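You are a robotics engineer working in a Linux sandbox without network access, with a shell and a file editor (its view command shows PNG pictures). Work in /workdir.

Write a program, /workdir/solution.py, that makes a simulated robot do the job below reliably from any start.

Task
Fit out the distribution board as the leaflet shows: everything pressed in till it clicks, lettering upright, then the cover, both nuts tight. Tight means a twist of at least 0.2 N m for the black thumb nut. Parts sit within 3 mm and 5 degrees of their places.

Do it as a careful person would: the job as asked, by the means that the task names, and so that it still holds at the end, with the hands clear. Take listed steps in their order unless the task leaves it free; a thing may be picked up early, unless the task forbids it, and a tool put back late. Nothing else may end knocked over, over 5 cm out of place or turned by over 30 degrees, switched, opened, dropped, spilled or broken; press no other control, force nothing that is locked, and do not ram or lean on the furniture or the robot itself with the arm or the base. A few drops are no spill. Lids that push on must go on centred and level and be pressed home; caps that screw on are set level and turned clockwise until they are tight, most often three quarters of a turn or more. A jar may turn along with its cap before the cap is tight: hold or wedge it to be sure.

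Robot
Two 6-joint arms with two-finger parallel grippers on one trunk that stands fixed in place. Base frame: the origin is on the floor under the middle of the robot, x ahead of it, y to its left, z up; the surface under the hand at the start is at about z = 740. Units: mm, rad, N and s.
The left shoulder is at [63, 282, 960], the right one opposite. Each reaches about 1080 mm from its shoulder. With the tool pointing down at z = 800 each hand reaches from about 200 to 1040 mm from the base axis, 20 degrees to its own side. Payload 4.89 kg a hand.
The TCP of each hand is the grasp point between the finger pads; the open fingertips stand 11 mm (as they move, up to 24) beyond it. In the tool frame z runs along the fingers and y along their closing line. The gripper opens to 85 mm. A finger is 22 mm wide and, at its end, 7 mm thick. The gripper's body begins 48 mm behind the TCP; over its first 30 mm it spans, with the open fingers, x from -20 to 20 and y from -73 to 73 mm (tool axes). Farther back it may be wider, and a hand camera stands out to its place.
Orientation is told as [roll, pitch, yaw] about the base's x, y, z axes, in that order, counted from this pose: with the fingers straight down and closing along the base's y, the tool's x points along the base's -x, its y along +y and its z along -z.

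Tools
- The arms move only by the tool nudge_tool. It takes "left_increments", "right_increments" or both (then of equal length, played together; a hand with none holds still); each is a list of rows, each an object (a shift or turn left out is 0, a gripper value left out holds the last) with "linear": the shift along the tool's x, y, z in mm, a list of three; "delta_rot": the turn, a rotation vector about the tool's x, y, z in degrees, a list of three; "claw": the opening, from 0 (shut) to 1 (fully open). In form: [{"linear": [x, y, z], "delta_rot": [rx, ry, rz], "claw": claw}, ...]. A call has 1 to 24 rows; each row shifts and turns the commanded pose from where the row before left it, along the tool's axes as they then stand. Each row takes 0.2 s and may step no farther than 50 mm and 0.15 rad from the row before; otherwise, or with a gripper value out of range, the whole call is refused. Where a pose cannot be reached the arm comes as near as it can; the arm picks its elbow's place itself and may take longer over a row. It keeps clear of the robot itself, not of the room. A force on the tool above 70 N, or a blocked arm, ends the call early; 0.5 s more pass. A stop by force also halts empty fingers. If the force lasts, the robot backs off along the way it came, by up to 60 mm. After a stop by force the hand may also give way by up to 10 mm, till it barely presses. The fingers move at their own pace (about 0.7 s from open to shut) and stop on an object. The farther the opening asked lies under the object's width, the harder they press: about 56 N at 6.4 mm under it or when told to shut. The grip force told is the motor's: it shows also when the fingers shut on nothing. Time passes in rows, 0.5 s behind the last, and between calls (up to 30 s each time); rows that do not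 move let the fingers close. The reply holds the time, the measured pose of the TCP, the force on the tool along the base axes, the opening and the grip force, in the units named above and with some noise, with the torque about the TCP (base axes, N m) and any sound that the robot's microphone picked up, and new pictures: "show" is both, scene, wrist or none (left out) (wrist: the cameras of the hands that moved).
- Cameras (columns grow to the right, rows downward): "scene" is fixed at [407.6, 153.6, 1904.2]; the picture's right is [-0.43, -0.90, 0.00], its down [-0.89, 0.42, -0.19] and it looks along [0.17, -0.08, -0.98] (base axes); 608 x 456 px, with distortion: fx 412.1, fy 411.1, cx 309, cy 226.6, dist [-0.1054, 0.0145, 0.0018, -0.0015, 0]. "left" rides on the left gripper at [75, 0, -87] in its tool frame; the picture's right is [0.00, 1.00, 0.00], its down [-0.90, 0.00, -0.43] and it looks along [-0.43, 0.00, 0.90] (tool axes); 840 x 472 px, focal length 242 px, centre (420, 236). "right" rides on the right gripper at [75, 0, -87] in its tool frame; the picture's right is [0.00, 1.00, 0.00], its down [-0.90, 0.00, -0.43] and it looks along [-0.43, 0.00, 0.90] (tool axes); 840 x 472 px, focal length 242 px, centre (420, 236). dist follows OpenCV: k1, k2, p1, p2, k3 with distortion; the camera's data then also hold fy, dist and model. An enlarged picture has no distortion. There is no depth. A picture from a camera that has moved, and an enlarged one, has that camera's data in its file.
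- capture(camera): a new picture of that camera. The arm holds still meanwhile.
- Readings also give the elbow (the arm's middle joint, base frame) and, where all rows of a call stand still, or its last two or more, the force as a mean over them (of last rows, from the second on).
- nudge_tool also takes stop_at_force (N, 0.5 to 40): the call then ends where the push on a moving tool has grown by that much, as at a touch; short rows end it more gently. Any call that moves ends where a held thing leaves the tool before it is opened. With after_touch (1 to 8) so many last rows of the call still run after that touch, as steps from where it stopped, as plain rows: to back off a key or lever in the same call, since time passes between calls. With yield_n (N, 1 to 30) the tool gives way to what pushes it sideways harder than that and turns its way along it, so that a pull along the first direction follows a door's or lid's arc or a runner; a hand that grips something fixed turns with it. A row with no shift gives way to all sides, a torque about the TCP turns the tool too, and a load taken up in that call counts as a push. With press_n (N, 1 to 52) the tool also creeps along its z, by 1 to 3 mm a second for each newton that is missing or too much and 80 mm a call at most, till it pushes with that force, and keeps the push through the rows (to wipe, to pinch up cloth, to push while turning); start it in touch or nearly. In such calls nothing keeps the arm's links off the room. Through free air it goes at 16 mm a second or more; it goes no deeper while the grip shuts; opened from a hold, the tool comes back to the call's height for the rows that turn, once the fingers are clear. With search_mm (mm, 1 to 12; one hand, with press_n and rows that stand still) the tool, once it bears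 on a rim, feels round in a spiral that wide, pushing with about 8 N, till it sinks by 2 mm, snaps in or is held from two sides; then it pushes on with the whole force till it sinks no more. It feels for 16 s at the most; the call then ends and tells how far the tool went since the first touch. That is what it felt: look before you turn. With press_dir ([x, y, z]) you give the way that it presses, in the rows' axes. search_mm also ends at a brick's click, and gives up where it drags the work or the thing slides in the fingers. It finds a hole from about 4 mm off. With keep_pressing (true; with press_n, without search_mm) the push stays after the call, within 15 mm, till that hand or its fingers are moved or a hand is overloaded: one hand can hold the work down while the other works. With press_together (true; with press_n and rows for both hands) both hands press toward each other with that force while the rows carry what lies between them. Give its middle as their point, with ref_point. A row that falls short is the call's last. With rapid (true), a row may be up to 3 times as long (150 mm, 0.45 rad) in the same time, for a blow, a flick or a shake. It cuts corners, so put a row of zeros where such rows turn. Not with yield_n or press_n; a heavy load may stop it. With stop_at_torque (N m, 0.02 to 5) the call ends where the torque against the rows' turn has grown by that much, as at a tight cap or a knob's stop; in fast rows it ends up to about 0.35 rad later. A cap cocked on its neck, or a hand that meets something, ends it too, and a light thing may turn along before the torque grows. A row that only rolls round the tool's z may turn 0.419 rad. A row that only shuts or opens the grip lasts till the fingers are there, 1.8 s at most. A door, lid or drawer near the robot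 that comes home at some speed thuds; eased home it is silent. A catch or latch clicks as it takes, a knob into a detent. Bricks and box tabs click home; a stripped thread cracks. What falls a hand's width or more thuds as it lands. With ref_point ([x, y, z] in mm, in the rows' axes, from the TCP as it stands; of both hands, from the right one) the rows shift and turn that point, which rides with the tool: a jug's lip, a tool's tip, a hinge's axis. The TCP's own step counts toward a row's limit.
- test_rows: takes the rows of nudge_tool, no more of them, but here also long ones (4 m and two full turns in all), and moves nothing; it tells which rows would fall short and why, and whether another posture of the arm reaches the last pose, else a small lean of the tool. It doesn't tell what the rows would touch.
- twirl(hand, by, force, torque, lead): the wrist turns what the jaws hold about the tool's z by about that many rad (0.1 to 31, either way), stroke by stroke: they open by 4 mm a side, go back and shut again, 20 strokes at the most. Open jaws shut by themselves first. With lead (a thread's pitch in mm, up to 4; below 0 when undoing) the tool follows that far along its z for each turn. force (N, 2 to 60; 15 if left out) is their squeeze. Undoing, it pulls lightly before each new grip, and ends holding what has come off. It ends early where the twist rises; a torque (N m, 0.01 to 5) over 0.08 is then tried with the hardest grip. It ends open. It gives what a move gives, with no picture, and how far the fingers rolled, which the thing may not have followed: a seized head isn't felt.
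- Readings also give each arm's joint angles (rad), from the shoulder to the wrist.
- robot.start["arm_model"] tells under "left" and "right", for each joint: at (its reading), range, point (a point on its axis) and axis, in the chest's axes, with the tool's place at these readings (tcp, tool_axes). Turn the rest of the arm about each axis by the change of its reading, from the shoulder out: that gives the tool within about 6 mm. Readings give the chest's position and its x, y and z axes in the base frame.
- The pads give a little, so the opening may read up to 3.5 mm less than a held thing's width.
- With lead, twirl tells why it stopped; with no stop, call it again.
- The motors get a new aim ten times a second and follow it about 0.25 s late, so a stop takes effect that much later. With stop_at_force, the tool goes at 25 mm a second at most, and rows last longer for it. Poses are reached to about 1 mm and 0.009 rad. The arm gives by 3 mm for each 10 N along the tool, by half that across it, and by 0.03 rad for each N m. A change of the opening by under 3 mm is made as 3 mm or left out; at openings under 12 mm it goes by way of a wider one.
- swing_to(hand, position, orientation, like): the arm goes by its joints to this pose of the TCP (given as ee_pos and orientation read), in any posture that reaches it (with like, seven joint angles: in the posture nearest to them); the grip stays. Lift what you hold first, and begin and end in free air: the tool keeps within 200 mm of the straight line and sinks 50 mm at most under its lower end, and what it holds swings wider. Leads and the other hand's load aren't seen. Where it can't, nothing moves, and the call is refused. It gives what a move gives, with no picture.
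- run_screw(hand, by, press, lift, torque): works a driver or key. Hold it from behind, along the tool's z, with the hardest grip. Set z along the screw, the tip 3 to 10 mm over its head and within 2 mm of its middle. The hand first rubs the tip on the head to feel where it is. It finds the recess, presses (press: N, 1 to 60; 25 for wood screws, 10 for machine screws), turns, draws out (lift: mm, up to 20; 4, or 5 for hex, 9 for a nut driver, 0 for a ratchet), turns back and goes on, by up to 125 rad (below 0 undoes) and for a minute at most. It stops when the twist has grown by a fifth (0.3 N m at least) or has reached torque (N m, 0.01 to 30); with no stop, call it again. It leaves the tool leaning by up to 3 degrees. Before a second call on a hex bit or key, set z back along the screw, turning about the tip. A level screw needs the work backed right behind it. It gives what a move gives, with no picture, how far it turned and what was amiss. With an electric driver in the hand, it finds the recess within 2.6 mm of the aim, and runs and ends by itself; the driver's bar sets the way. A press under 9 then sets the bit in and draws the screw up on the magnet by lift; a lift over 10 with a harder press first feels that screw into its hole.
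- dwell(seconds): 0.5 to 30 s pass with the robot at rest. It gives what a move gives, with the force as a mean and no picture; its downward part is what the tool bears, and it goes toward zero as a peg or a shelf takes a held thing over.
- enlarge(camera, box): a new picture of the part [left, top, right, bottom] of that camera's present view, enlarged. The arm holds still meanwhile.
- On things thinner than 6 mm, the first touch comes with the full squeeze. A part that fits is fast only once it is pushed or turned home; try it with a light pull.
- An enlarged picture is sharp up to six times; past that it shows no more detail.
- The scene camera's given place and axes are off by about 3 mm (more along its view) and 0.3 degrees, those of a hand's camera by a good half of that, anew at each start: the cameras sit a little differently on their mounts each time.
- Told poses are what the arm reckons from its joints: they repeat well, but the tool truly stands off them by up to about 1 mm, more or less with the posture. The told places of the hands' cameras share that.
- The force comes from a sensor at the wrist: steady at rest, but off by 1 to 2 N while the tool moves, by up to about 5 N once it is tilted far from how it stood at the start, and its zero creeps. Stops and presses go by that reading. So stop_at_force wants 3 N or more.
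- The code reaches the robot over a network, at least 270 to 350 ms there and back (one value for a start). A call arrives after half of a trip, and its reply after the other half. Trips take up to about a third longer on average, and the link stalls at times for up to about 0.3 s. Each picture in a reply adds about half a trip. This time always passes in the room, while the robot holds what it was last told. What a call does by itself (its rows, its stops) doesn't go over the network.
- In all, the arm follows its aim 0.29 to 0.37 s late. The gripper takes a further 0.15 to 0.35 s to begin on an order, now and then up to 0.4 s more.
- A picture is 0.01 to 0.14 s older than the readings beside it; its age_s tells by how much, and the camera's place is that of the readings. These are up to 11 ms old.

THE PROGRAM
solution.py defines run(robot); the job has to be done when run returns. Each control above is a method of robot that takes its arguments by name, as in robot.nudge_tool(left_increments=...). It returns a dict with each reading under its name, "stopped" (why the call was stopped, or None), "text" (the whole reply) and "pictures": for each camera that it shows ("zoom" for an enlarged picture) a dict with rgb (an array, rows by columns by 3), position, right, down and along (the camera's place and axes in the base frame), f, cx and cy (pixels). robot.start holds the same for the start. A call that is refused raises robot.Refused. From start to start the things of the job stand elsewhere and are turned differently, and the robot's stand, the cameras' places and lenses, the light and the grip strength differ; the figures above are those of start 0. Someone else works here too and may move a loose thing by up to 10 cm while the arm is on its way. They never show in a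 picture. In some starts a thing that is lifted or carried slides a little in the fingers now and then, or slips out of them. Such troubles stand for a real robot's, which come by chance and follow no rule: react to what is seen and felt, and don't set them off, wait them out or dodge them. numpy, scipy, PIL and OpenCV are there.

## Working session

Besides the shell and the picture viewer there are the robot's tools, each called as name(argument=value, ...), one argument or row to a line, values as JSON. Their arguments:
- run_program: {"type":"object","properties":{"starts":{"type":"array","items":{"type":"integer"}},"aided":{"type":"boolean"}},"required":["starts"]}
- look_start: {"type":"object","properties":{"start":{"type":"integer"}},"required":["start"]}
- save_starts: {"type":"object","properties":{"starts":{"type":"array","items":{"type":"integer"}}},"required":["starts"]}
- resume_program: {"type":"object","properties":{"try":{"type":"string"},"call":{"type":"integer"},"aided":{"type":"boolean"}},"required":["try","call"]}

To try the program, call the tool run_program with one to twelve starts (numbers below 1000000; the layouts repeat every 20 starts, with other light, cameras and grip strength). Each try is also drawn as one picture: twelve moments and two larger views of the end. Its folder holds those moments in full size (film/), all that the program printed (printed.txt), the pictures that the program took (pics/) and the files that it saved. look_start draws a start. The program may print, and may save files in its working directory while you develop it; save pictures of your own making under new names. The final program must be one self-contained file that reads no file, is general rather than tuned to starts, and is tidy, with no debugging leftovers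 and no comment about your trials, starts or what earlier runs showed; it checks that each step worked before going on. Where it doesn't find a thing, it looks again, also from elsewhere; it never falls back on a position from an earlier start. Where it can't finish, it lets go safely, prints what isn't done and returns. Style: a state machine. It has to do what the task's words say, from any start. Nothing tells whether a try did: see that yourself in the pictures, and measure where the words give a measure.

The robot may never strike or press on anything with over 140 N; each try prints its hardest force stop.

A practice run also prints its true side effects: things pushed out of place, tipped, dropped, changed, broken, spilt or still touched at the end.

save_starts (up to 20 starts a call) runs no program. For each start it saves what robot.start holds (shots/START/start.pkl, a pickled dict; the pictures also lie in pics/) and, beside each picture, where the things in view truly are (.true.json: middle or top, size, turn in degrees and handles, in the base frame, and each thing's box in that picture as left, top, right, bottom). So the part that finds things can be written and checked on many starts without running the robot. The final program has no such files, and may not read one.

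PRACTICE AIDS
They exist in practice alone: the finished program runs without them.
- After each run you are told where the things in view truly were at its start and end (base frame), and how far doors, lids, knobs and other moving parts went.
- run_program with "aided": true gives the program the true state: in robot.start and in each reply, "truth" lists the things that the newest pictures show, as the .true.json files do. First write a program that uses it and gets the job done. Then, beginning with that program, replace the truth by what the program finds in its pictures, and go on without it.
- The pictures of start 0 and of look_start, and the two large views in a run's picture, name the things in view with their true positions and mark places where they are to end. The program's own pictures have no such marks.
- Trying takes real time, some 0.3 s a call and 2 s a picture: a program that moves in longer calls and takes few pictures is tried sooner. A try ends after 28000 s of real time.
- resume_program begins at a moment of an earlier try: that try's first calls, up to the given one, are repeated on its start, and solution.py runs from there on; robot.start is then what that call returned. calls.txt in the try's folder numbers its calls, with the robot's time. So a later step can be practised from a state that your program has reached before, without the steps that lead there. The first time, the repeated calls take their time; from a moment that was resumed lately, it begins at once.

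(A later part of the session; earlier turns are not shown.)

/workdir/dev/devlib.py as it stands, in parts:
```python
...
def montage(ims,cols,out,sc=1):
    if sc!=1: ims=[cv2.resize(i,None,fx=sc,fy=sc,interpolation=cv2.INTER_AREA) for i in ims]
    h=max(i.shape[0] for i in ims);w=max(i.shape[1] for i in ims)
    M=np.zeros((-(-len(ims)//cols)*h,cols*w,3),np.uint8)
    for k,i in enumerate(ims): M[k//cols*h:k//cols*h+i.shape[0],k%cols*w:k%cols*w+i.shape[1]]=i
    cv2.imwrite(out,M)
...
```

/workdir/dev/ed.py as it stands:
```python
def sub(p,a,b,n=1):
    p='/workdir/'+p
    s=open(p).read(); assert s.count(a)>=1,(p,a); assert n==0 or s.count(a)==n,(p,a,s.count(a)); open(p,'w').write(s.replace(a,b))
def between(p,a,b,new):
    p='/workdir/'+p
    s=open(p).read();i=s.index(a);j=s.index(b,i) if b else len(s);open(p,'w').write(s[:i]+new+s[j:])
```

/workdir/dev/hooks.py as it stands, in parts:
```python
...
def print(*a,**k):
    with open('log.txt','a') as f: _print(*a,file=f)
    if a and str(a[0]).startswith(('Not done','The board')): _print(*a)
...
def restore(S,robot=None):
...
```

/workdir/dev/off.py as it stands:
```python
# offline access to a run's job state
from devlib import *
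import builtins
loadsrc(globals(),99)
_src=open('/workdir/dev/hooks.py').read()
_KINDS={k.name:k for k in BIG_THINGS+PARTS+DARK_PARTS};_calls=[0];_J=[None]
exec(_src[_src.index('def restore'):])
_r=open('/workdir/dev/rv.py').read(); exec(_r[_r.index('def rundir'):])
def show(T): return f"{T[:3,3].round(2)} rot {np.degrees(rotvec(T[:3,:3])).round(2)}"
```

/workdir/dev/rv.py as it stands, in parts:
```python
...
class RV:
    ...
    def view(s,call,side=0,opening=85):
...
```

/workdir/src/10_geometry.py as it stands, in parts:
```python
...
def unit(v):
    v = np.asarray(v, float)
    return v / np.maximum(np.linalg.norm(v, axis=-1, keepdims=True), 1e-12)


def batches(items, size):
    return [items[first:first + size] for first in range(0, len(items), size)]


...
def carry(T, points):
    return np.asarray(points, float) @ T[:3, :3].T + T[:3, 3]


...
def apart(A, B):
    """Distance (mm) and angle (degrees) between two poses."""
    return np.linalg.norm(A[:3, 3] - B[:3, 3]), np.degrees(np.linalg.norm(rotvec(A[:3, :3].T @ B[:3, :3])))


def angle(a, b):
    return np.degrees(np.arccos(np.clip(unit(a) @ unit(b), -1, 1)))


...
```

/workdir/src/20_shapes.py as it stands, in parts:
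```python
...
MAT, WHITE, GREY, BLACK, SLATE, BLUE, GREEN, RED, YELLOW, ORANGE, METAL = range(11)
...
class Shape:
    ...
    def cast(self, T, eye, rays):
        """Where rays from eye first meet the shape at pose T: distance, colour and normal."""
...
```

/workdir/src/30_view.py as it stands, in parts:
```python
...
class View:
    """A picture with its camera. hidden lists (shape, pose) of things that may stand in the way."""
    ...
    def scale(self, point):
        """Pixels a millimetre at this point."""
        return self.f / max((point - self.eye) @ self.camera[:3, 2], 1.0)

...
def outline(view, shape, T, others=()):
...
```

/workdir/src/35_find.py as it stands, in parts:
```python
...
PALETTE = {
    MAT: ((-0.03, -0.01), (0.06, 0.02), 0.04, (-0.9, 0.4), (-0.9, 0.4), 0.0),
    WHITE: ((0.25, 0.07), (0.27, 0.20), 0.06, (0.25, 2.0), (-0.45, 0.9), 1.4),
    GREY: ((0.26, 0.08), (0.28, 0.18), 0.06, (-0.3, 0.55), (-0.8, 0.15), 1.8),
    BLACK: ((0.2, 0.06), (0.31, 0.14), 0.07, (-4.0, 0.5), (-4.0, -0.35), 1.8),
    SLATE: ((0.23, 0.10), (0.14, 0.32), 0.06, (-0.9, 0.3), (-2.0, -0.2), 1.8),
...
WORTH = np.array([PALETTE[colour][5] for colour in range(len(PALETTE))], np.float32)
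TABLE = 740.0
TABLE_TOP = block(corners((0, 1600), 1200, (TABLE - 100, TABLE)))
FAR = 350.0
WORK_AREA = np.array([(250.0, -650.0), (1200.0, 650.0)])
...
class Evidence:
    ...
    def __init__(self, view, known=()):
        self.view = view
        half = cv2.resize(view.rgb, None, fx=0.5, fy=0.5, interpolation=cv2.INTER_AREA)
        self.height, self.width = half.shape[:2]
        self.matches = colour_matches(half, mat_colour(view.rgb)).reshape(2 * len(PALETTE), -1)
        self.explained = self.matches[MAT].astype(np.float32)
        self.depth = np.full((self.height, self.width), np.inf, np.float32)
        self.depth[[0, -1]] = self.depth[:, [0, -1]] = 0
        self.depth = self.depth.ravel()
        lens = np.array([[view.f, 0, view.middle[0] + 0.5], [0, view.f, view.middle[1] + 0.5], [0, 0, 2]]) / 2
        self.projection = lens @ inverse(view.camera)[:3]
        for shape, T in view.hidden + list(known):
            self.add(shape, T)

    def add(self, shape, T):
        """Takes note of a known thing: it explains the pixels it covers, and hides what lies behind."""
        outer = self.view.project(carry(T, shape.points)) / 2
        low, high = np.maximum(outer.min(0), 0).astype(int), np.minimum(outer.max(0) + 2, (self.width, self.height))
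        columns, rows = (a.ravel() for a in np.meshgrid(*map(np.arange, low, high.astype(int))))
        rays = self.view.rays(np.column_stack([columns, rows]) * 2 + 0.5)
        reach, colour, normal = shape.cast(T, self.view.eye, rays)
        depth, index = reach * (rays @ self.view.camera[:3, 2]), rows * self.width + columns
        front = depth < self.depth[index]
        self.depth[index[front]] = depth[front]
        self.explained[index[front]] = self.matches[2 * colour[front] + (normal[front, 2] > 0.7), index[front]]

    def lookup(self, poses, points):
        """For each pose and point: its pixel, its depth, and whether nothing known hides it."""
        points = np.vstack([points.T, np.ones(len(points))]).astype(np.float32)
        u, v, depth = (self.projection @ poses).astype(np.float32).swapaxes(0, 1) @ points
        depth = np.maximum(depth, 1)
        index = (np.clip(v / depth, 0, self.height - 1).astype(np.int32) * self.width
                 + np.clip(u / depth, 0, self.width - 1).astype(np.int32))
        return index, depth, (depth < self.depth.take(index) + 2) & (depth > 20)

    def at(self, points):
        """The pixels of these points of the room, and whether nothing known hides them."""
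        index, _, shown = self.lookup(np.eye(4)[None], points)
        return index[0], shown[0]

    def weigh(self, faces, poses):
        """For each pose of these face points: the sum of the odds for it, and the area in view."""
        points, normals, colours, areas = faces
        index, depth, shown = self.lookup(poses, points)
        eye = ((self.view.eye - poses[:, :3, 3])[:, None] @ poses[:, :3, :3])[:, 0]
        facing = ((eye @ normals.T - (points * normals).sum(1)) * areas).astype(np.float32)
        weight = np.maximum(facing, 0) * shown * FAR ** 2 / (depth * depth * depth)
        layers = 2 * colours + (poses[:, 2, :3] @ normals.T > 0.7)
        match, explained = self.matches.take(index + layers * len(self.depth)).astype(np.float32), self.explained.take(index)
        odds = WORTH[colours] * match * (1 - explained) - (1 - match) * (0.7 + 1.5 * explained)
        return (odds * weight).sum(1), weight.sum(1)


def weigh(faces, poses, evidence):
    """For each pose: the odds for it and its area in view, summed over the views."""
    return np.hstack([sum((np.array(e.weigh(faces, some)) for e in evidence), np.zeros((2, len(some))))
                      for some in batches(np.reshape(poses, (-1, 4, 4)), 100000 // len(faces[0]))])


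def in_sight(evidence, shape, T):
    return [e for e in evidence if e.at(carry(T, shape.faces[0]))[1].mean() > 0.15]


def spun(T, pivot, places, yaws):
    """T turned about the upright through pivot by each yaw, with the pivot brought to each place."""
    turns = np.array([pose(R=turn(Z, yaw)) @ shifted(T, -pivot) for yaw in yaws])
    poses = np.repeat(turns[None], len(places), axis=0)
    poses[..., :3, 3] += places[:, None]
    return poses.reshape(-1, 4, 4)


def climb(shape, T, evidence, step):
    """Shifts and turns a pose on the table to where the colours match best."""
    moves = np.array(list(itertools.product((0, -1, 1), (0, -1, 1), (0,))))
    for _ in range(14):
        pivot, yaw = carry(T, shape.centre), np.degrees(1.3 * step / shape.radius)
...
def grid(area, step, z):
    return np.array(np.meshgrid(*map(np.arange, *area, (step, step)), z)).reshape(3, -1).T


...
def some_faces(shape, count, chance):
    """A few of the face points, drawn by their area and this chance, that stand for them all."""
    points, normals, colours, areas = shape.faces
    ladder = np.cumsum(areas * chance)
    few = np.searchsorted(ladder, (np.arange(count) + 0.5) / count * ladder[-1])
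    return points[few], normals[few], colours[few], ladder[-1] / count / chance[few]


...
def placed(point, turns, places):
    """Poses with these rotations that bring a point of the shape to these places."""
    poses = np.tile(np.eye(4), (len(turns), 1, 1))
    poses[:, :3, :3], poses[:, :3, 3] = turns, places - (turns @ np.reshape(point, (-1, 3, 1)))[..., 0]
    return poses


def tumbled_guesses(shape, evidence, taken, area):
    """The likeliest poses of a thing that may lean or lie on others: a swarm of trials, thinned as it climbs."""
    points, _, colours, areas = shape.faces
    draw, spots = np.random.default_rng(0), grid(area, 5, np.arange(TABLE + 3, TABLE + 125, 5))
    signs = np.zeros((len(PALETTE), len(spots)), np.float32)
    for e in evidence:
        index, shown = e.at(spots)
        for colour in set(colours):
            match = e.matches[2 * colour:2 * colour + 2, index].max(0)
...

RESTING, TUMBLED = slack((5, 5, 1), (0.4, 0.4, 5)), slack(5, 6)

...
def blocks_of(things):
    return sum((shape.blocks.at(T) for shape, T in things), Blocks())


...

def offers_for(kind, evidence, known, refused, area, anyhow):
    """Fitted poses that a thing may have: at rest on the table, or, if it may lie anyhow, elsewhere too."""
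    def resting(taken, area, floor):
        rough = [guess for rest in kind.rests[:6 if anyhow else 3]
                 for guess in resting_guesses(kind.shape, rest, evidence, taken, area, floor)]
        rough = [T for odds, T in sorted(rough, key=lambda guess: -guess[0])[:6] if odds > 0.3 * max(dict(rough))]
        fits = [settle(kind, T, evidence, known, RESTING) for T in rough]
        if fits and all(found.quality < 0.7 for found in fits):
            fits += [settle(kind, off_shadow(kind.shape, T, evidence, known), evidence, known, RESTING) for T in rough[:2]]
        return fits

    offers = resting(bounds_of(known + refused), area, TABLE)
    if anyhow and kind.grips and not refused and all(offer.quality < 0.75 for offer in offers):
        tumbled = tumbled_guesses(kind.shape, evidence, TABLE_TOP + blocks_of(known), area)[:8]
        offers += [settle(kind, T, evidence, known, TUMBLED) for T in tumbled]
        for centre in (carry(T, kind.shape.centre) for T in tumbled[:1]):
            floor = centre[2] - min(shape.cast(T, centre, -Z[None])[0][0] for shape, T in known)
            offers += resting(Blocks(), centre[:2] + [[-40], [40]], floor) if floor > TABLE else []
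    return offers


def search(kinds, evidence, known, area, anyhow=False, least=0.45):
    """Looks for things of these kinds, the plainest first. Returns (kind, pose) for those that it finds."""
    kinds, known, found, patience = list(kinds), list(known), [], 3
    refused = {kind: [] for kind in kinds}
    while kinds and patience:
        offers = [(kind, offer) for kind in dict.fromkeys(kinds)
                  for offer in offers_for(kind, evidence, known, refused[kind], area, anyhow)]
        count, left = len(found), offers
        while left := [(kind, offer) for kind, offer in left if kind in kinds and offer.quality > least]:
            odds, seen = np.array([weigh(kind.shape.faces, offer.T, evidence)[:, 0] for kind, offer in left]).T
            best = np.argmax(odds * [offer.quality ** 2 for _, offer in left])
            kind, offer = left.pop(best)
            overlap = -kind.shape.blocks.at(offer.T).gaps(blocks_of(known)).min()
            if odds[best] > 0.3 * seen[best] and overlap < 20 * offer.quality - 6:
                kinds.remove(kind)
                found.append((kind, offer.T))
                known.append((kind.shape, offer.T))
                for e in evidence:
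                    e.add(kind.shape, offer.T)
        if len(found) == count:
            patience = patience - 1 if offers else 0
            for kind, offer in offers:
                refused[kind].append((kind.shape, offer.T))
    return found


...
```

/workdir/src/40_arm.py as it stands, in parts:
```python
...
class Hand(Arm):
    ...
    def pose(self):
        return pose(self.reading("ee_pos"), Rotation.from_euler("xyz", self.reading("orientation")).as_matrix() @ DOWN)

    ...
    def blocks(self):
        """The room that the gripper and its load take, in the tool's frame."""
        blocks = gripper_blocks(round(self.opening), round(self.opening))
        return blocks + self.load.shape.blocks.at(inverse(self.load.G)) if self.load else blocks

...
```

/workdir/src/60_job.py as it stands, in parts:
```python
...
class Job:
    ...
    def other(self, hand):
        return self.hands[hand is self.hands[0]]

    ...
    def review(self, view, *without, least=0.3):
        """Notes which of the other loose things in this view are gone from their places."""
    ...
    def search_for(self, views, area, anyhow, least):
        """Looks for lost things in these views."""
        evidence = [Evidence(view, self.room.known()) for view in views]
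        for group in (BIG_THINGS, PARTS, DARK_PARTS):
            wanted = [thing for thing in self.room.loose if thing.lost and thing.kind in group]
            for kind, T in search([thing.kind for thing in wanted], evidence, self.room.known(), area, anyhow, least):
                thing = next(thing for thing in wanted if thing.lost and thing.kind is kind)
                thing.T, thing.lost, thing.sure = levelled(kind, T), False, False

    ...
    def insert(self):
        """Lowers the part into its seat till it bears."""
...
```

```bash
cd /workdir/dev; export OMP_NUM_THREADS=1 OPENBLAS_NUM_THREADS=1; cat > t.py <<'E'
exec(open('off.py').read())
ims=[]
for run,calls in (('013_start44',(260,262)),('014_start26',(258,260))):
    try: rv=RV(run)
    except Exception as e: print(run,e); continue
    for k in calls:
        v=rv.view(k); ims.append(v.rgb[:,:,::-1]); print(v.size,v.scale(np.array([600,0,770])))
montage(ims,2,'../pics/t.jpg')
E
ls ../runs | grep -E "^01[134]" | tr '\n' ' '; python3 t.py; cat sum.py
```

```text
011_start10 011_start11 011_start12 011_start13 011_start14 011_start3 011_start4 011_start5 011_start6 011_start7 011_start8 011_start9 013_start14 013_start15 013_start16 013_start17 013_start18 013_start19 013_start24 013_start25 013_start29 013_start30 013_start4 014_start21 014_start22 014_start23 014_start26 014_start27 014_start28 014_start31 014_start32 014_start33 014_start34 014_start44 014_start50 013_start44 list index out of range
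[840 472] 1.2899851548727823
[840 472] 1.030289774560149
import sys,glob,re,os
# usage: sum.py run [-v]
for d in sorted(glob.glob(f'/workdir/runs/{sys.argv[1]}*'),key=lambda d:(d.split('_start')[0],int(d.split('start')[-1]))):
    f=d+'/log.txt' if os.path.exists(d+'/log.txt') else d+'/printed.txt'
    L=open(f).read().split('\n');out=[];cur=[];name=None;t=''
    AB=dict(survey='Sv',read_leaflet='',choose='',plan='',seek='SEEK',identify='i',approach='a',grasp='g',shove='SHOVE',set_down='d',put_aside='ASIDE',bring='b',insert='n',lift_out='OUT',press='p',push='P',screw='s',thread='t',verify='v',after_drop='DROP',back_off='BACK',finish='F')
    for l in L:
        m=re.match(r'== (\w+) \[(.*)\] t=(\d+) call=(\d+) real=(\d+)',l)
        if m:
            st,nm,t,c,real=m.groups()
            if st not in('choose','finish') and nm!=name:
                if cur: out.append((name,cur))
                cur=[];name=nm
            a=AB.get(st,st.upper()); cur.append(f' {a}@{c} ' if len(a)>2 else a)
        elif l.startswith('!! EXC'): cur.append(f" <{l.split()[2]}:{'/'.join(re.findall(r'(\w+):',l)[:2])}>")
        elif 'heard: ' in l: cur.append({'snap':'*'}.get(h:=re.search(r'heard: (\w+)',l).group(1),f'({h})'))
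    out.append((name,cur))
    s=[]
    for n,c in out:
        x=''.join(c)
        if '-v' in sys.argv or not re.fullmatch(r'Sv|i?(agd){0,3}agbn(p\*v|pv|tsv|pvP\*v)F?',x): s.append(f'{n}: {x}')
    end=[l for l in L if l.startswith(('Not done','The board'))]
    print(os.path.basename(d),f't={t} real={real}',end[0][:110] if end else 'NO END '+open(d+'/printed.txt').read()[-300:],*['\n      '+x[:700] for x in s])
```

```bash
cd /workdir/dev; export OMP_NUM_THREADS=1 OPENBLAS_NUM_THREADS=1; sed -i 's/013_start44/014_start44/' t.py; python3 t.py; python3 sum.py 014 | cut -c1-260
```

```text
[840 472] 1.3129290433719303
[840 472] 1.5797677485218804
[840 472] 1.2899851548727823
[840 472] 1.030289774560149
014_start21 t=1874 real=1762 The board is fitted out. 
      blue breaker: ag TESTDROP@490  DROP@492  SEEK@494 agdagbnp*v 
      thumb nut: ag TESTDROP@666  DROP@668  SEEK@670 agbntsvag TESTDROP@721 (thud) DROP@723  SEEK@725 aagdagdagbntsvF
014_start22 t=334 real=414 Not done, because the earth bar lies where the fingers cannot take it. Still to fit: earth bar, surge base, ma 
      earth bar: agdagdag TESTDROP@153  DROP@155  SEEK@157 F
014_start23 t=1938 real=1863 The board is fitted out. 
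      surge cartridge: iagdiagdiagbnp*v 
      red breaker: ag TESTDROP@440  DROP@442  SEEK@444 agdagbnp*v 
      thumb nut: ag TESTDROP@652  DROP@654  SEEK@656 aaagdagdagbntsvag TESTDROP@752  DROP@754  SEEK@756 agbntsvF
014_start26 t=649 real=647 Not done, because the surge base lies where the fingers cannot take it. Still to fit: surge base, main switch, 
      neutral bar: agdagdagbnp*(pop)*v 
      earth bar: agdag <Dropped:grasp/go> DROP@127  SEEK@129 agbnp*v 
      surge base: iagdagdag <Dropped:grasp/go> DROP@227  SEEK@229 iag TESTDROP@251  DROP@253  SEEK@255 SvSvi SEEK@306 iF
014_start27 t=1493 real=1406 Not done, because the cover was not found. Still to fit: cover, thumb nut, thumb nut. 
      neutral bar: ag <Dropped:grasp/go> DROP@38  SEEK@40 ag <Blocked:grasp> BACK@54  SEEK@55 agdagdagbnp*v 
      earth bar: agdag TESTDROP@166  DROP@168  SEEK@170 agdaagbnpvP*v 
      main switch: agdagb(thud) <Dropped:bring/travel> DROP@335  SEEK@337 agbnp*v 
      surge cartridge: iaagdagbnp*v 
      comb busbar: ag TESTDROP@595  DROP@597  SEEK@599 agbnp*v 
      cover: ag TESTDROP@652  DROP@654  SEEK@656 SvSvSvSvSvF
014_start28 t=1571 real=1516 Not done, because the cover was not found. Still to fit: cover, thumb nut, thumb nut. 
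      surge cartridge: i SEEK@233 iagdagdagbnp*v 
      yellow breaker: ag TESTDROP@479  DROP@481  SEEK@483 agdagdagbnp*v 
      cover: ag TESTDROP@614  DROP@616  SEEK@618 SvSvSvSvSvF
014_start31 t=1634 real=1545 Not done, because the cover was not found. Still to fit: cover, thumb nut, thumb nut. 
      neutral bar: aagdagdagbnp*v 
      surge base: iagdagb(thud) <Dropped:bring/travel> DROP@182  SEEK@184 iagdagbnp*v 
      main switch: ag TESTDROP@254 (thud) DROP@256  SEEK@258 agdagbnp*v 
      earth leakage trip: ag <Dropped:grasp/go> DROP@390  SEEK@392 agdagbnp*v 
      red breaker: ag TESTDROP@492  DROP@494  SEEK@496 agbnp*v 
      blue breaker: ag TESTDROP@553  DROP@555  SEEK@557 agbnp*v 
      comb busbar: ag TESTDROP@637  DROP@639  SEEK@641 agbnp*v 
      cover: ag TESTDROP@688  DROP@690  SEEK@692 SvSvSvSvSvF
014_start32 t=373 real=463 Not done, because the neutral bar could not be fitted. Still to fit: neutral bar, earth bar, surge base, main  
      : SvSv 
      neutral bar: aagda SEEK@76 agda SEEK@103 a SEEK@115 agda SEEK@144 ag <Blocked:grasp> BACK@164  SEEK@166 F
014_start33 t=421 real=460 Not done, because the earth bar could not be fitted. Still to fit: earth bar, surge base, main switch, surge c 
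      neutral bar: agd <Dropped:set_down/travel> DROP@37  SEEK@39 aagdag <Blocked:grasp> BACK@78  SEEK@80 a SEEK@92 agdagbnp*v 
      earth bar: agda SEEK@164 a SEEK@170 a SEEK@176 a SEEK@182 a SEEK@188 a SEEK@194 aF
014_start34 t=1419 real=1322 Not done, because the comb busbar lies where the fingers cannot take it. Still to fit: comb busbar, cover, thu 
      main switch: agd <Dropped:set_down/travel> DROP@236  SEEK@238 agbnp*v 
      green breaker: ag TESTDROP@429  DROP@431  SEEK@433 agdagbnp*v 
      comb busbar: ag TESTDROP@598 (thud) DROP@600  SEEK@602 a SHOVE@614  SEEK@622 a SHOVE@634  SEEK@644 a SHOVE@654  SEEK@664 a SHOVE@674  SEEK@680 F
014_start44 t=678 real=689 Not done, because the surge base lies where the fingers cannot take it. Still to fit: surge base, main switch, 
      neutral bar: agdagdag TESTDROP@82  DROP@84  SEEK@86 agdagdagbnp*v 
      surge base: iagd <Dropped:set_down/travel> DROP@231  SEEK@233 iagb <Dropped:bring/travel> DROP@255  SEEK@257 SvSvia SEEK@313 iF
014_start50 t=1242 real=1240 Not done, because the comb busbar was not found. Still to fit: comb busbar, cover, thumb nut, thumb nut. 
      : SvSv 
      blue breaker: ag TESTDROP@433 (thud) DROP@435  SEEK@437 agdagbnp*v 
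      yellow breaker: ag TESTDROP@507  DROP@509  SEEK@511 agbnp*v 
      comb busbar: SvSvSvSvF
```

View /workdir/pics/t.jpg

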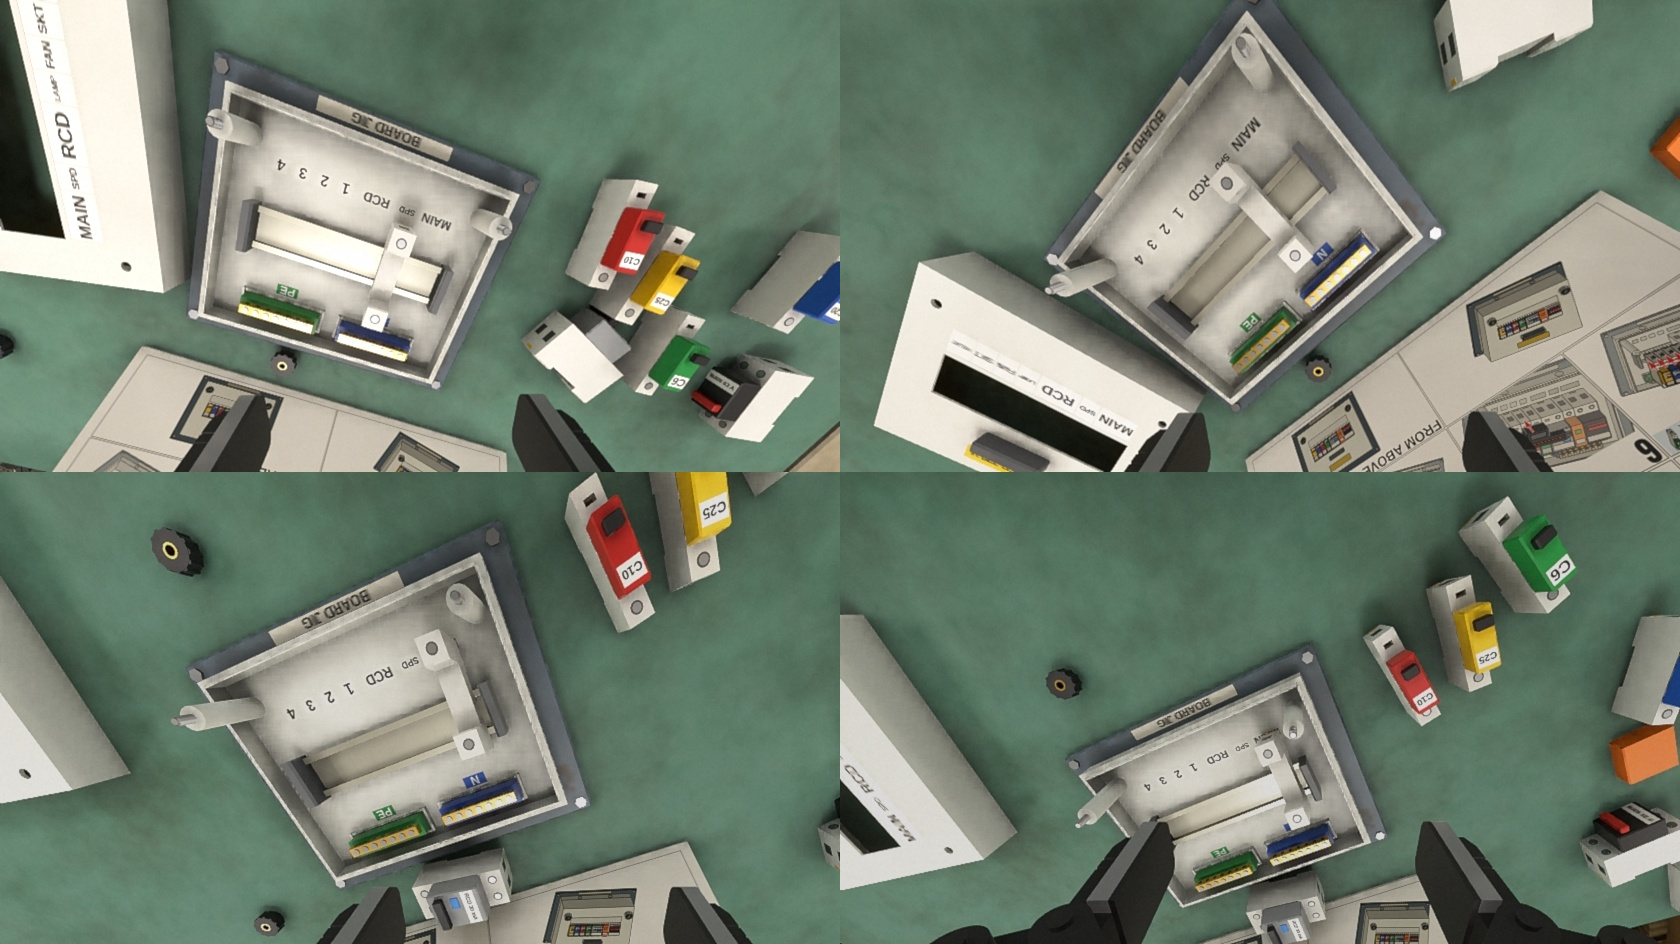

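```bash
cd /workdir; cp -r src dev/src_bak_014; cd dev; cat > t.py <<'E'
from ed import *
F='src/35_find.py'
sub(F,'''        self.explained = self.matches[MAT].astype(np.float32)
''','''        self.explained = self.matches[MAT].astype(np.float32)
        self.shades, self.facets = half.astype(np.float32), np.zeros((self.height * self.width, 4), np.float32)
''')
sub(F,'''        self.explained[index[front]] = self.matches[2 * colour[front] + (normal[front, 2] > 0.7), index[front]]

    def lookup(self, poses, points):
        """For each pose and point: its pixel, its depth, and whether nothing known hides it."""
        points = np.vstack([points.T, np.ones(len(points))]).astype(np.float32)
        u, v, depth = (self.projection @ poses).astype(np.float32).swapaxes(0, 1) @ points
        depth = np.maximum(depth, 1)
        index = (np.clip(v / depth, 0, self.height - 1).astype(np.int32) * self.width
                 + np.clip(u / depth, 0, self.width - 1).astype(np.int32))
        return index, depth, (depth < self.depth.take(index) + 2) & (depth > 20)
''','''        self.explained[index[front]] = self.matches[2 * colour[front] + (normal[front, 2] > 0.7), index[front]]
        self.facets[index[front]] = np.column_stack([normal, colour + depth / 6])[front] * 50
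        vars(self).pop("lines", None)

    @cached_property
    def lines(self):
        """For each of eight headings and each pixel: the odds for an edge there that no known thing accounts for."""
        def edges(image):
            across, down = (cv2.Sobel(image, -1, *way) / 8 for way in ((1, 0), (0, 1)))
            doubled = ((across + 1j * down) ** 2).sum(-1)
            strength = np.clip(np.sqrt(np.abs(doubled)) / 6 - 0.4, 0, 1)
            return np.array([cv2.dilate(strength * np.cos(np.angle(doubled) / 2 - a) ** 8, np.ones((3, 3)))
                             for a in np.radians(np.arange(90, 270, 22.5, dtype=np.float32))])

        seen, known = edges(self.shades), edges(self.facets.reshape(self.height, self.width, 4))
        odds = (seen - 0.7 * seen.mean(0) - 0.3) * (1 - 0.8 * known)
        return np.array([cv2.GaussianBlur(layer, (0, 0), 1) for layer in odds], np.float16)

    def pixels(self, poses, points):
        """For each pose and point: its column, its row and its depth."""
        points = np.vstack([points.T, np.ones(len(points))]).astype(np.float32)
        u, v, depth = (self.projection @ poses).astype(np.float32).swapaxes(0, 1) @ points
        depth = np.maximum(depth, 1)
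        return u / depth, v / depth, depth

    def lookup(self, poses, points):
        """For each pose and point: its pixel, its depth, and whether nothing known hides it."""
        u, v, depth = self.pixels(poses, points)
        index = np.clip(v, 0, self.height - 1).astype(np.int32) * self.width + np.clip(u, 0, self.width - 1).astype(np.int32)
        return index, depth, (depth < self.depth.take(index) + 2) & (depth > 20)
''')
sub(F,'''        return (odds * weight).sum(1), weight.sum(1)

''','''        return (odds * weight).sum(1), weight.sum(1)

    def trace(self, shape, count, poses):
        """For each pose: the odds for it by about so many points of the shape's edges, on the scale of weigh."""
        every = max(1, len(shape.edges[0]) // count)
        (points, dirs), (ways, shows) = (a[::every] for a in shape.edges), sights_of(shape)
        index, depth, shown = self.lookup(poses, points)
        (u, v, _), (next_u, next_v, _) = self.pixels(poses, points), self.pixels(poses, points + dirs)
        layers = np.round(np.arctan2(next_v - v, next_u - u) * (8 / np.pi)).astype(np.int32) % 8
        eye = ((self.view.eye - poses[:, :3] @ [*shape.centre, 1])[:, None] @ poses[:, :3, :3])[:, 0]
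        weight = shows[:, ::every][(eye @ ways.T).argmax(1)] * shown * (FAR / depth) ** 2
        return (self.lines.take(index + layers * len(self.depth)) * weight).sum(1) * every * shape.radius ** 2 / 60


@lru_cache(None)
def sights_of(shape):
    """Directions all round a shape, and for each how plainly its edge points show from there."""
    turns, blank = Rotation.random(150, 0).as_matrix(), {"rgb": np.zeros((600, 600, 0)), "f": 900, "cx": 300, "cy": 300}
    shows = np.zeros((len(turns), len(shape.edges[0])), np.float32)
    for row, R in zip(shows, turns):
        line = outline(View(blank, pose(shape.centre - 4 * shape.radius * R[:, 2], R)), shape, np.eye(4))
        row[line.index] = np.where(line.strong, 1, 0.6)
    return -turns[:, :, 2], shows

''')
sub(F,'''def in_sight(evidence, shape, T):''','''def trace(shape, count, poses, evidence):
    return np.hstack([sum(e.trace(shape, count, some) for e in evidence)
                      for some in batches(np.reshape(poses, (-1, 4, 4)), 50000 // count)])


def in_sight(evidence, shape, T):''')
between(F,'def tumbled_guesses(','RESTING, TUMBLED =','''def colour_trials(shape, evidence, area, draw):
    """Poses of any turn that put a point of the shape where its colour shows."""
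    points, _, colours, areas = shape.faces
    spots = grid(area, 5, np.arange(TABLE + 3, TABLE + 125, 5))
    signs = np.zeros((len(PALETTE), len(spots)), np.float32)
    for e in evidence:
        index, shown = e.at(spots)
        for colour in set(colours):
            match = e.matches[2 * colour:2 * colour + 2, index].max(0)
            signs[colour] += shown * (match * (1 - e.explained[index]) - e.matches[MAT, index])
    shares, trials = np.bincount(colours, areas * WORTH[colours] ** 2, len(PALETTE)), []
    for colour in set(colours):
        count, chance = int(40000 * shares[colour] / shares.sum()) + 1, np.maximum(signs[colour], 1e-3, dtype=float) ** 4
        trials.append(placed(draw.choice(points[colours == colour], count), Rotation.random(count, draw).as_matrix(),
                             draw.choice(spots, count, p=chance / chance.sum())))
    return np.vstack(trials)


def fallen_trials(kind, last, known, draw, count=30000):
    """Poses in which a thing may have come down from its last one: each bears on what lies below it."""
    shape, centre = kind.shape, carry(last, kind.shape.centre)
    rests = Rotation.from_matrix(np.array(kind.rests[:6])[draw.choice(len(kind.rests[:6]), count), :3, :3])
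    turns = (Rotation.from_rotvec(np.outer(draw.uniform(-np.pi, np.pi, count), Z)) * rests).as_matrix()
    turns[:count // 3] = last[:3, :3]
    turns = Rotation.from_rotvec(draw.normal(0, 0.3, (count, 3)) * draw.random((count, 1))).as_matrix() @ turns
    trials = placed(shape.centre, turns, centre + draw.normal(0, 30, (count, 3)))
    area, eye = centre[:2].round() + [[-240], [240]], centre + 1e4 * Z
    rays = unit(grid(area, 3, TABLE) - eye)
    tops = np.max([eye[2] + other.cast(T, eye, rays)[0] * rays[:, 2] for other, T in known], axis=0).clip(TABLE)
    for some in batches(trials, 1000):
        x, y, z = some[:, :3].swapaxes(0, 1) @ np.insert(shape.edges[0][::7], 3, 1, axis=1).T
        column, row = (((a - low) / 3).round().clip(0, 159).astype(int) for a, low in zip((x, y), area[0]))
        some[:, 2, 3] += (tops[160 * row + column] - z).max(1) - 2
    return trials


def tumbled_guesses(kind, last, evidence, known, area):
    """The likeliest poses of a thing that may lean or lie on others: a swarm of trials, thinned as it climbs."""
    shape, draw, taken = kind.shape, np.random.default_rng(0), TABLE_TOP + blocks_of(known)

    def odds_of(poses, detail):
        faces = some_faces(shape, detail, WORTH[shape.faces[2]])
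        return weigh(faces, poses, evidence)[0] + trace(shape, detail, poses, evidence)

    def plausible(poses):
        gaps = shape.blocks.at(poses).gaps(taken, 30).reshape(len(poses), -1).min(1)
        return np.abs(gaps) < 4 + 0.13 * shape.radius

    poses = np.vstack([colour_trials(shape, evidence, area, draw), *(fallen_trials(kind, T, known, draw) for T in last)])
    odds = odds_of(poses, 60)
    best = np.argsort(-odds)[:5000]
    poses, odds = poses[best], np.where(plausible(poses[best]), odds[best], -np.inf)
    for kept, detail, degrees in ((800, 90, 14), (300, 160, 9), (90, 400, 5), (30, 600, 2.5)):
        poses = poses[np.argsort(-odds)[:kept]]
        for _ in range(5):
            steps = draw.normal(0, np.radians(degrees), (len(poses), 10, 6)) * draw.random((len(poses), 10, 1))
            steps[:, 0] = 0
            trials, steps = np.repeat(poses, 10, axis=0), steps.reshape(-1, 6)
            trials = placed(shape.centre, Rotation.from_rotvec(steps[:, 3:]).as_matrix() @ trials[:, :3, :3],
                            trials[:, :3] @ [*shape.centre, 1] + 0.5 * shape.radius * steps[:, :3])
            odds = odds_of(trials, detail).reshape(-1, 10)
            poses, odds = trials[10 * np.arange(len(poses)) + odds.argmax(1)], odds.max(1)
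        odds = np.where(plausible(poses), odds, -np.inf)
    found = []
    for i in np.argsort(-odds):
        if odds[i] > 0 and all(max(apart(poses[i], T)) > 10 for T in found):
            found.append(poses[i])
    return found


''')
E
cat ed.py; python3 t.py; grep -n "def tumbled_guesses" -A3 ../src/35_find.py; grep -n "RESTING, TUMBLED" ../src/35_find.py
```

```text
def sub(p,a,b,n=1):
    p='/workdir/'+p
    s=open(p).read(); assert s.count(a)>=1,(p,a); assert n==0 or s.count(a)==n,(p,a,s.count(a)); open(p,'w').write(s.replace(a,b))
def between(p,a,b,new):
    p='/workdir/'+p
    s=open(p).read();i=s.index(a);j=s.index(b,i) if b else len(s);open(p,'w').write(s[:i]+new+s[j:])
311:def tumbled_guesses(kind, last, evidence, known, area):
312-    """The likeliest poses of a thing that may lean or lie on others: a swarm of trials, thinned as it climbs."""
313-    shape, draw, taken = kind.shape, np.random.default_rng(0), TABLE_TOP + blocks_of(known)
314-
345:RESTING, TUMBLED = slack((5, 5, 1), (0.4, 0.4, 5)), slack(5, 6)
```

```bash
cd /workdir/dev; export OMP_NUM_THREADS=1 OPENBLAS_NUM_THREADS=1; cat > t.py <<'E'
from ed import *
F='src/35_find.py'
sub(F,'def offers_for(kind, evidence, known, refused, area, anyhow):','def offers_for(kind, evidence, known, refused, area, anyhow, last):')
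sub(F,'tumbled_guesses(kind.shape, evidence, TABLE_TOP + blocks_of(known), area)[:8]','tumbled_guesses(kind, [T for other, T in last if other is kind], evidence, known, area)[:8]')
sub(F,'''def search(kinds, evidence, known, area, anyhow=False, least=0.45):
    """Looks for things of these kinds, the plainest first. Returns (kind, pose) for those that it finds."""''','''def search(kinds, evidence, known, area, anyhow=False, least=0.45, last=()):
    """Looks for things of these kinds, the plainest first. Returns (kind, pose) for those that it finds.

    last lists (kind, pose) for those that may have fallen from there."""''')
sub(F,'refused[kind], area, anyhow)]','refused[kind], area, anyhow, last)]')
sub(F,'''            best = np.argmax(odds *''','''            odds += [trace(kind.shape, 600, offer.T, evidence)[0] if anyhow else 0 for kind, offer in left]
            best = np.argmax(odds *''')
F='src/60_job.py'
sub(F,'''            for kind, T in search([thing.kind for thing in wanted], evidence, self.room.known(), area, anyhow, least):''','''            last = [(thing.kind, thing.T) for thing in wanted if thing.T is not None]
            for kind, T in search([thing.kind for thing in wanted], evidence, self.room.known(), area, anyhow, least, last):''')
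E
python3 t.py; cat > tseek.py <<'E'
# replays the seeks of runs offline: usage tseek.py prefix [min-index]
exec(open('off.py').read())
import re
VERB='-v' in sys.argv
_of=offers_for
def offers_for(kind,evidence,known,*a):
    r=_of(kind,evidence,known,*a)
    if VERB:
        for o in r:
            od,seen=weigh(kind.shape.faces,o.T,evidence)[:,0]
            print(f'      q{o.quality:.2f} n{o.count} at {carry(o.T,kind.shape.centre).round()} up {o.T[2,:3].round(1)} colour {od/max(seen,1):.2f} edges {trace(kind.shape,600,o.T,evidence)[0]/max(seen,1):.2f} seen {seen:.0f}')
    return r
for arg in [a for a in sys.argv[1:] if a[0]!='-']:
  pre,_,only=arg.partition('@')
  for d in sorted(glob.glob(f'/workdir/runs/{pre}')):
    run=os.path.basename(d)
    try: rv=RV(run+'/../'+run)
    except Exception as e: print(run,'skip',e); continue
    for i,S in enumerate(rv.st[:-1]):
        if S['state']!='seek' or (only and str(S['calls'])!=only): continue
        N=rv.st[i+1]; calls=[c for c in rv.calls if S['calls']<c<=N['calls']]
        if not calls or calls[0] not in rv.meta: continue
        try: job=restore(S)
        except Exception as e: print('restore',e); continue
        k,thing=next((k,t) for k,t in enumerate(job.room.loose) if t.lost and t.T is not None)
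        last=thing.T; point=np.append(thing.centre[:2],TABLE+20); area=np.clip(point[:2]+[[-180],[180]],*WORK_AREA); views=[]; t0=time.time()
        for c in calls:
            views.append(rv.view(c)); job.review(views[-1])
            if len(views)>1: job.search_for(views,area,True,0.96-0.12*len(views))
            if not thing.lost: break
        _,T,lost,_=N['loose'][k]
        was='was lost' if lost else f'was {carry(T,thing.kind.shape.centre).round()}'
        same=not lost and not thing.lost and np.linalg.norm(thing.centre-carry(T,thing.kind.shape.centre))<4
        print(run,S['calls'],thing.kind.name,f'views {len(views)}/{len(calls)} {time.time()-t0:.0f}s','same' if same else f"{was} now {'LOST' if thing.lost else (thing.centre.round(),thing.T[2,:3].round(2))}",flush=True)
E
python3 tseek.py -v 014_start44@257 014_start26@255 014_start27@656 014_start28@618 014_start31@692
```

```text
      q0.36 n334 at [625. -47. 784.] up [-0.2  0.6 -0.7] colour -0.30 edges -0.07 seen 8659
      q0.88 n304 at [705. -54. 780.] up [-0. -0.  1.] colour -0.06 edges 0.42 seen 6787
      q0.87 n286 at [705. -54. 780.] up [ 0. -0.  1.] colour -0.06 edges 0.44 seen 6817
      q0.47 n431 at [ 681. -180.  790.] up [0.6 0.4 0.7] colour -0.41 edges -0.03 seen 8180
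014_start44 257 surge base views 2/4 4s was lost now (array([705., -54., 780.]), array([ 0.  , -0.01,  1.  ]))
      q0.53 n273 at [562.  45. 788.] up [-0.2  0.7 -0.7] colour 0.53 edges 0.06 seen 5856
      q0.42 n348 at [573.  50. 798.] up [-0.3  0.7 -0.7] colour 0.57 edges -0.15 seen 7039
      q0.44 n356 at [564.  49. 797.] up [-0.3  0.6 -0.7] colour -0.11 edges -0.08 seen 6967
      q0.36 n479 at [591.  42. 787.] up [-0.7  0.3  0.7] colour 0.30 edges 0.03 seen 9221
      q0.36 n441 at [566.  50. 802.] up [0.4 0.6 0.7] colour 0.53 edges -0.20 seen 8928
      q0.41 n375 at [584.  58. 797.] up [ 0.5  0.5 -0.6] colour 0.43 edges -0.17 seen 9249
      q0.35 n390 at [565.  43. 781.] up [-0.6  0.6 -0.6] colour 0.57 edges -0.09 seen 7803
      q0.43 n320 at [585.  56. 799.] up [-0.3  0.7 -0.7] colour 0.50 edges -0.20 seen 6426
      q0.42 n481 at [560.  44. 794.] up [-0.3  0.6 -0.7] colour -0.17 edges -0.06 seen 10919
      q0.33 n605 at [568.  47. 783.] up [-0.5  0.5 -0.7] colour 0.41 edges -0.21 seen 12144
      q0.86 n596 at [589.  27. 780.] up [-0.   0.1  1. ] colour -0.08 edges 0.50 seen 9679
      q0.34 n654 at [562.  46. 790.] up [-0.4  0.6 -0.7] colour 0.39 edges -0.15 seen 12113
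      q0.87 n591 at [589.  27. 780.] up [-0.   0.1  1. ] colour -0.08 edges 0.47 seen 9680
014_start26 255 surge base views 3/4 7s was lost now (array([589.,  27., 780.]), array([-0.01,  0.12,  0.99]))
      q0.95 n843 at [ 586. -191.  815.] up [-0.4  0.   0.9] colour 0.51 edges 1.00 seen 256383
      q0.44 n896 at [ 585. -187.  805.] up [-0.3  0.   1. ] colour 0.46 edges 0.39 seen 239709
      q0.95 n843 at [ 586. -191.  815.] up [-0.4  0.   0.9] colour 0.50 edges 1.00 seen 256350
      q0.40 n514 at [ 587. -194.  824.] up [ 0.4 -0.3 -0.9] colour 0.01 edges 0.13 seen 255308
      q0.49 n929 at [ 588. -156.  829.] up [-0.4  0.   0.9] colour -0.04 edges -0.04 seen 312451
      q0.00 n0 at [775.  23. 971.] up [-0.3  0.1  0.9] colour -0.29 edges 2.11 seen 4264
      q0.00 n0 at [707.  55. 907.] up [ 0.1 -0.8 -0.6] colour -0.34 edges 3.82 seen 1191
      q0.00 n0 at [786.  33. 905.] up [-0.9  0.4 -0.1] colour -0.28 edges 1.17 seen 1437
      q0.27 n804 at [ 583. -175.  786.] up [ 0. -0.  1.] colour 0.37 edges 0.02 seen 196112
      q0.29 n798 at [ 583. -174.  786.] up [ 0. -0.  1.] colour 0.38 edges 0.01 seen 197559
014_start27 656 cover views 2/4 6s was lost now (array([ 586., -191.,  815.]), array([-0.38,  0.  ,  0.92]))
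      q0.95 n1012 at [602.   8. 810.] up [-0.  -0.1  1. ] colour 0.30 edges 0.68 seen 227902
014_start28 618 cover views 2/4 4s was lost now (array([602.,   8., 810.]), array([-0.  , -0.06,  1.  ]))
      q0.97 n964 at [ 683. -137.  815.] up [-0.4  0.   0.9] colour 0.55 edges 0.72 seen 266561
      q0.97 n964 at [ 683. -137.  815.] up [-0.4  0.   0.9] colour 0.55 edges 0.72 seen 266606
      q0.39 n927 at [ 682. -131.  785.] up [-0.  0.  1.] colour 0.50 edges 0.13 seen 196564
      q0.34 n910 at [ 682. -129.  784.] up [-0.  0.  1.] colour 0.49 edges 0.07 seen 197936
014_start31 692 cover views 2/4 5s was lost now (array([ 683., -137.,  815.]), array([-0.38,  0.  ,  0.92]))
```

```bash
cd /workdir/dev; export OMP_NUM_THREADS=1 OPENBLAS_NUM_THREADS=1; sed -i 's|every \* shape.radius \*\* 2 / 60|every * shape.radius ** 2 / 30|' ../src/35_find.py; (timeout 560 python3 tseek.py '014_start2*' '014_start31' > /tmp/a.txt 2>&1 & timeout 560 python3 tseek.py 014_start34 014_start44 014_start50 '013_*' > /tmp/b.txt 2>&1; wait); cat /tmp/a.txt /tmp/b.txt
```

```text
014_start21 494 blue breaker views 2/2 5s same
014_start21 670 thumb nut views 2/2 11s same
014_start21 725 thumb nut views 2/2 2s same
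014_start22 157 earth bar views 3/3 10s same
014_start23 444 red breaker views 2/2 4s same
014_start23 656 thumb nut views 2/2 12s same
014_start23 756 thumb nut views 2/2 9s same
014_start26 129 earth bar views 3/3 6s same
014_start26 229 surge base views 2/2 1s same
014_start26 255 surge base views 2/4 3s was lost now (array([588.,  27., 780.]), array([-0.  ,  0.12,  0.99]))
014_start26 306 surge base views 3/3 7s same
014_start27 40 neutral bar views 2/2 2s same
014_start27 55 neutral bar views 2/2 1s same
014_start27 170 earth bar views 2/3 3s same
014_start27 337 main switch views 2/2 2s same
014_start27 599 comb busbar views 2/2 4s same
014_start27 656 cover views 2/4 6s was lost now (array([ 586., -191.,  815.]), array([-0.38,  0.  ,  0.92]))
014_start28 233 surge cartridge views 2/2 2s same
014_start28 483 yellow breaker views 2/2 4s same
014_start28 618 cover views 2/4 4s was lost now (array([602.,   8., 810.]), array([-0.  , -0.06,  1.  ]))
014_start31 184 surge base views 2/2 1s same
014_start31 258 main switch views 2/2 2s same
014_start31 392 earth leakage trip views 2/2 2s same
014_start31 496 red breaker views 2/4 4s was [727. -80. 795.] now (array([724., -78., 793.]), array([-0.01, -0.13,  0.99]))
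014_start31 557 blue breaker views 2/2 4s same
014_start31 641 comb busbar views 2/3 4s same
014_start31 692 cover views 2/4 6s was lost now (array([ 683., -138.,  815.]), array([-0.38,  0.  ,  0.92]))
014_start34 238 main switch views 2/2 2s same
014_start34 433 green breaker views 2/2 2s same
014_start34 602 comb busbar views 2/4 2s same
014_start34 622 comb busbar views 2/4 4s was [ 784. -241.  757.] now (array([ 778., -241.,  757.]), array([-0.,  1., -0.]))
014_start34 644 comb busbar views 2/3 3s same
014_start34 664 comb busbar views 2/3 2s same
014_start34 680 comb busbar views 2/4 3s was [ 818. -285.  757.] now (array([ 813., -290.,  757.]), array([ 0.,  1., -0.]))
014_start44 86 neutral bar views 2/2 5s same
014_start44 233 surge base views 2/2 2s same
014_start44 257 surge base views 2/4 3s was lost now (array([705., -54., 780.]), array([ 0., -0.,  1.]))
014_start44 313 surge base views 2/4 3s was [1055.  382.  762.] now (array([1064.,  408.,  767.]), array([-0.6,  0. ,  0.8]))
014_start50 437 blue breaker views 2/2 8s same
014_start50 511 yellow breaker views 2/3 8s same
013_start14 54 neutral bar views 3/3 6s same
013_start16 115 earth bar views 2/2 2s same
013_start16 308 surge cartridge views 2/2 1s same
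013_start16 463 red breaker views 2/2 2s same
013_start16 506 red breaker views 2/2 1s same
013_start16 595 yellow breaker views 2/2 1s same
013_start17 133 earth bar views 2/2 1s same
013_start18 596 thumb nut views 2/2 3s same
013_start24 270 surge cartridge views 2/2 1s same
013_start24 638 thumb nut views 2/2 3s same
013_start25 348 earth leakage trip views 2/2 2s same
013_start25 390 earth leakage trip views 2/2 10s same
013_start25 398 green breaker views 2/2 4s same
013_start25 419 earth leakage trip views 2/2 1s same
013_start25 434 earth leakage trip views 2/2 1s same
013_start25 590 yellow breaker views 2/2 1s same
013_start30 217 main switch views 2/4 1s was lost now (array([853.,  68., 758.]), array([ 1.,  0., -0.]))
013_start30 332 main switch views 3/3 11s was lost now LOST
```

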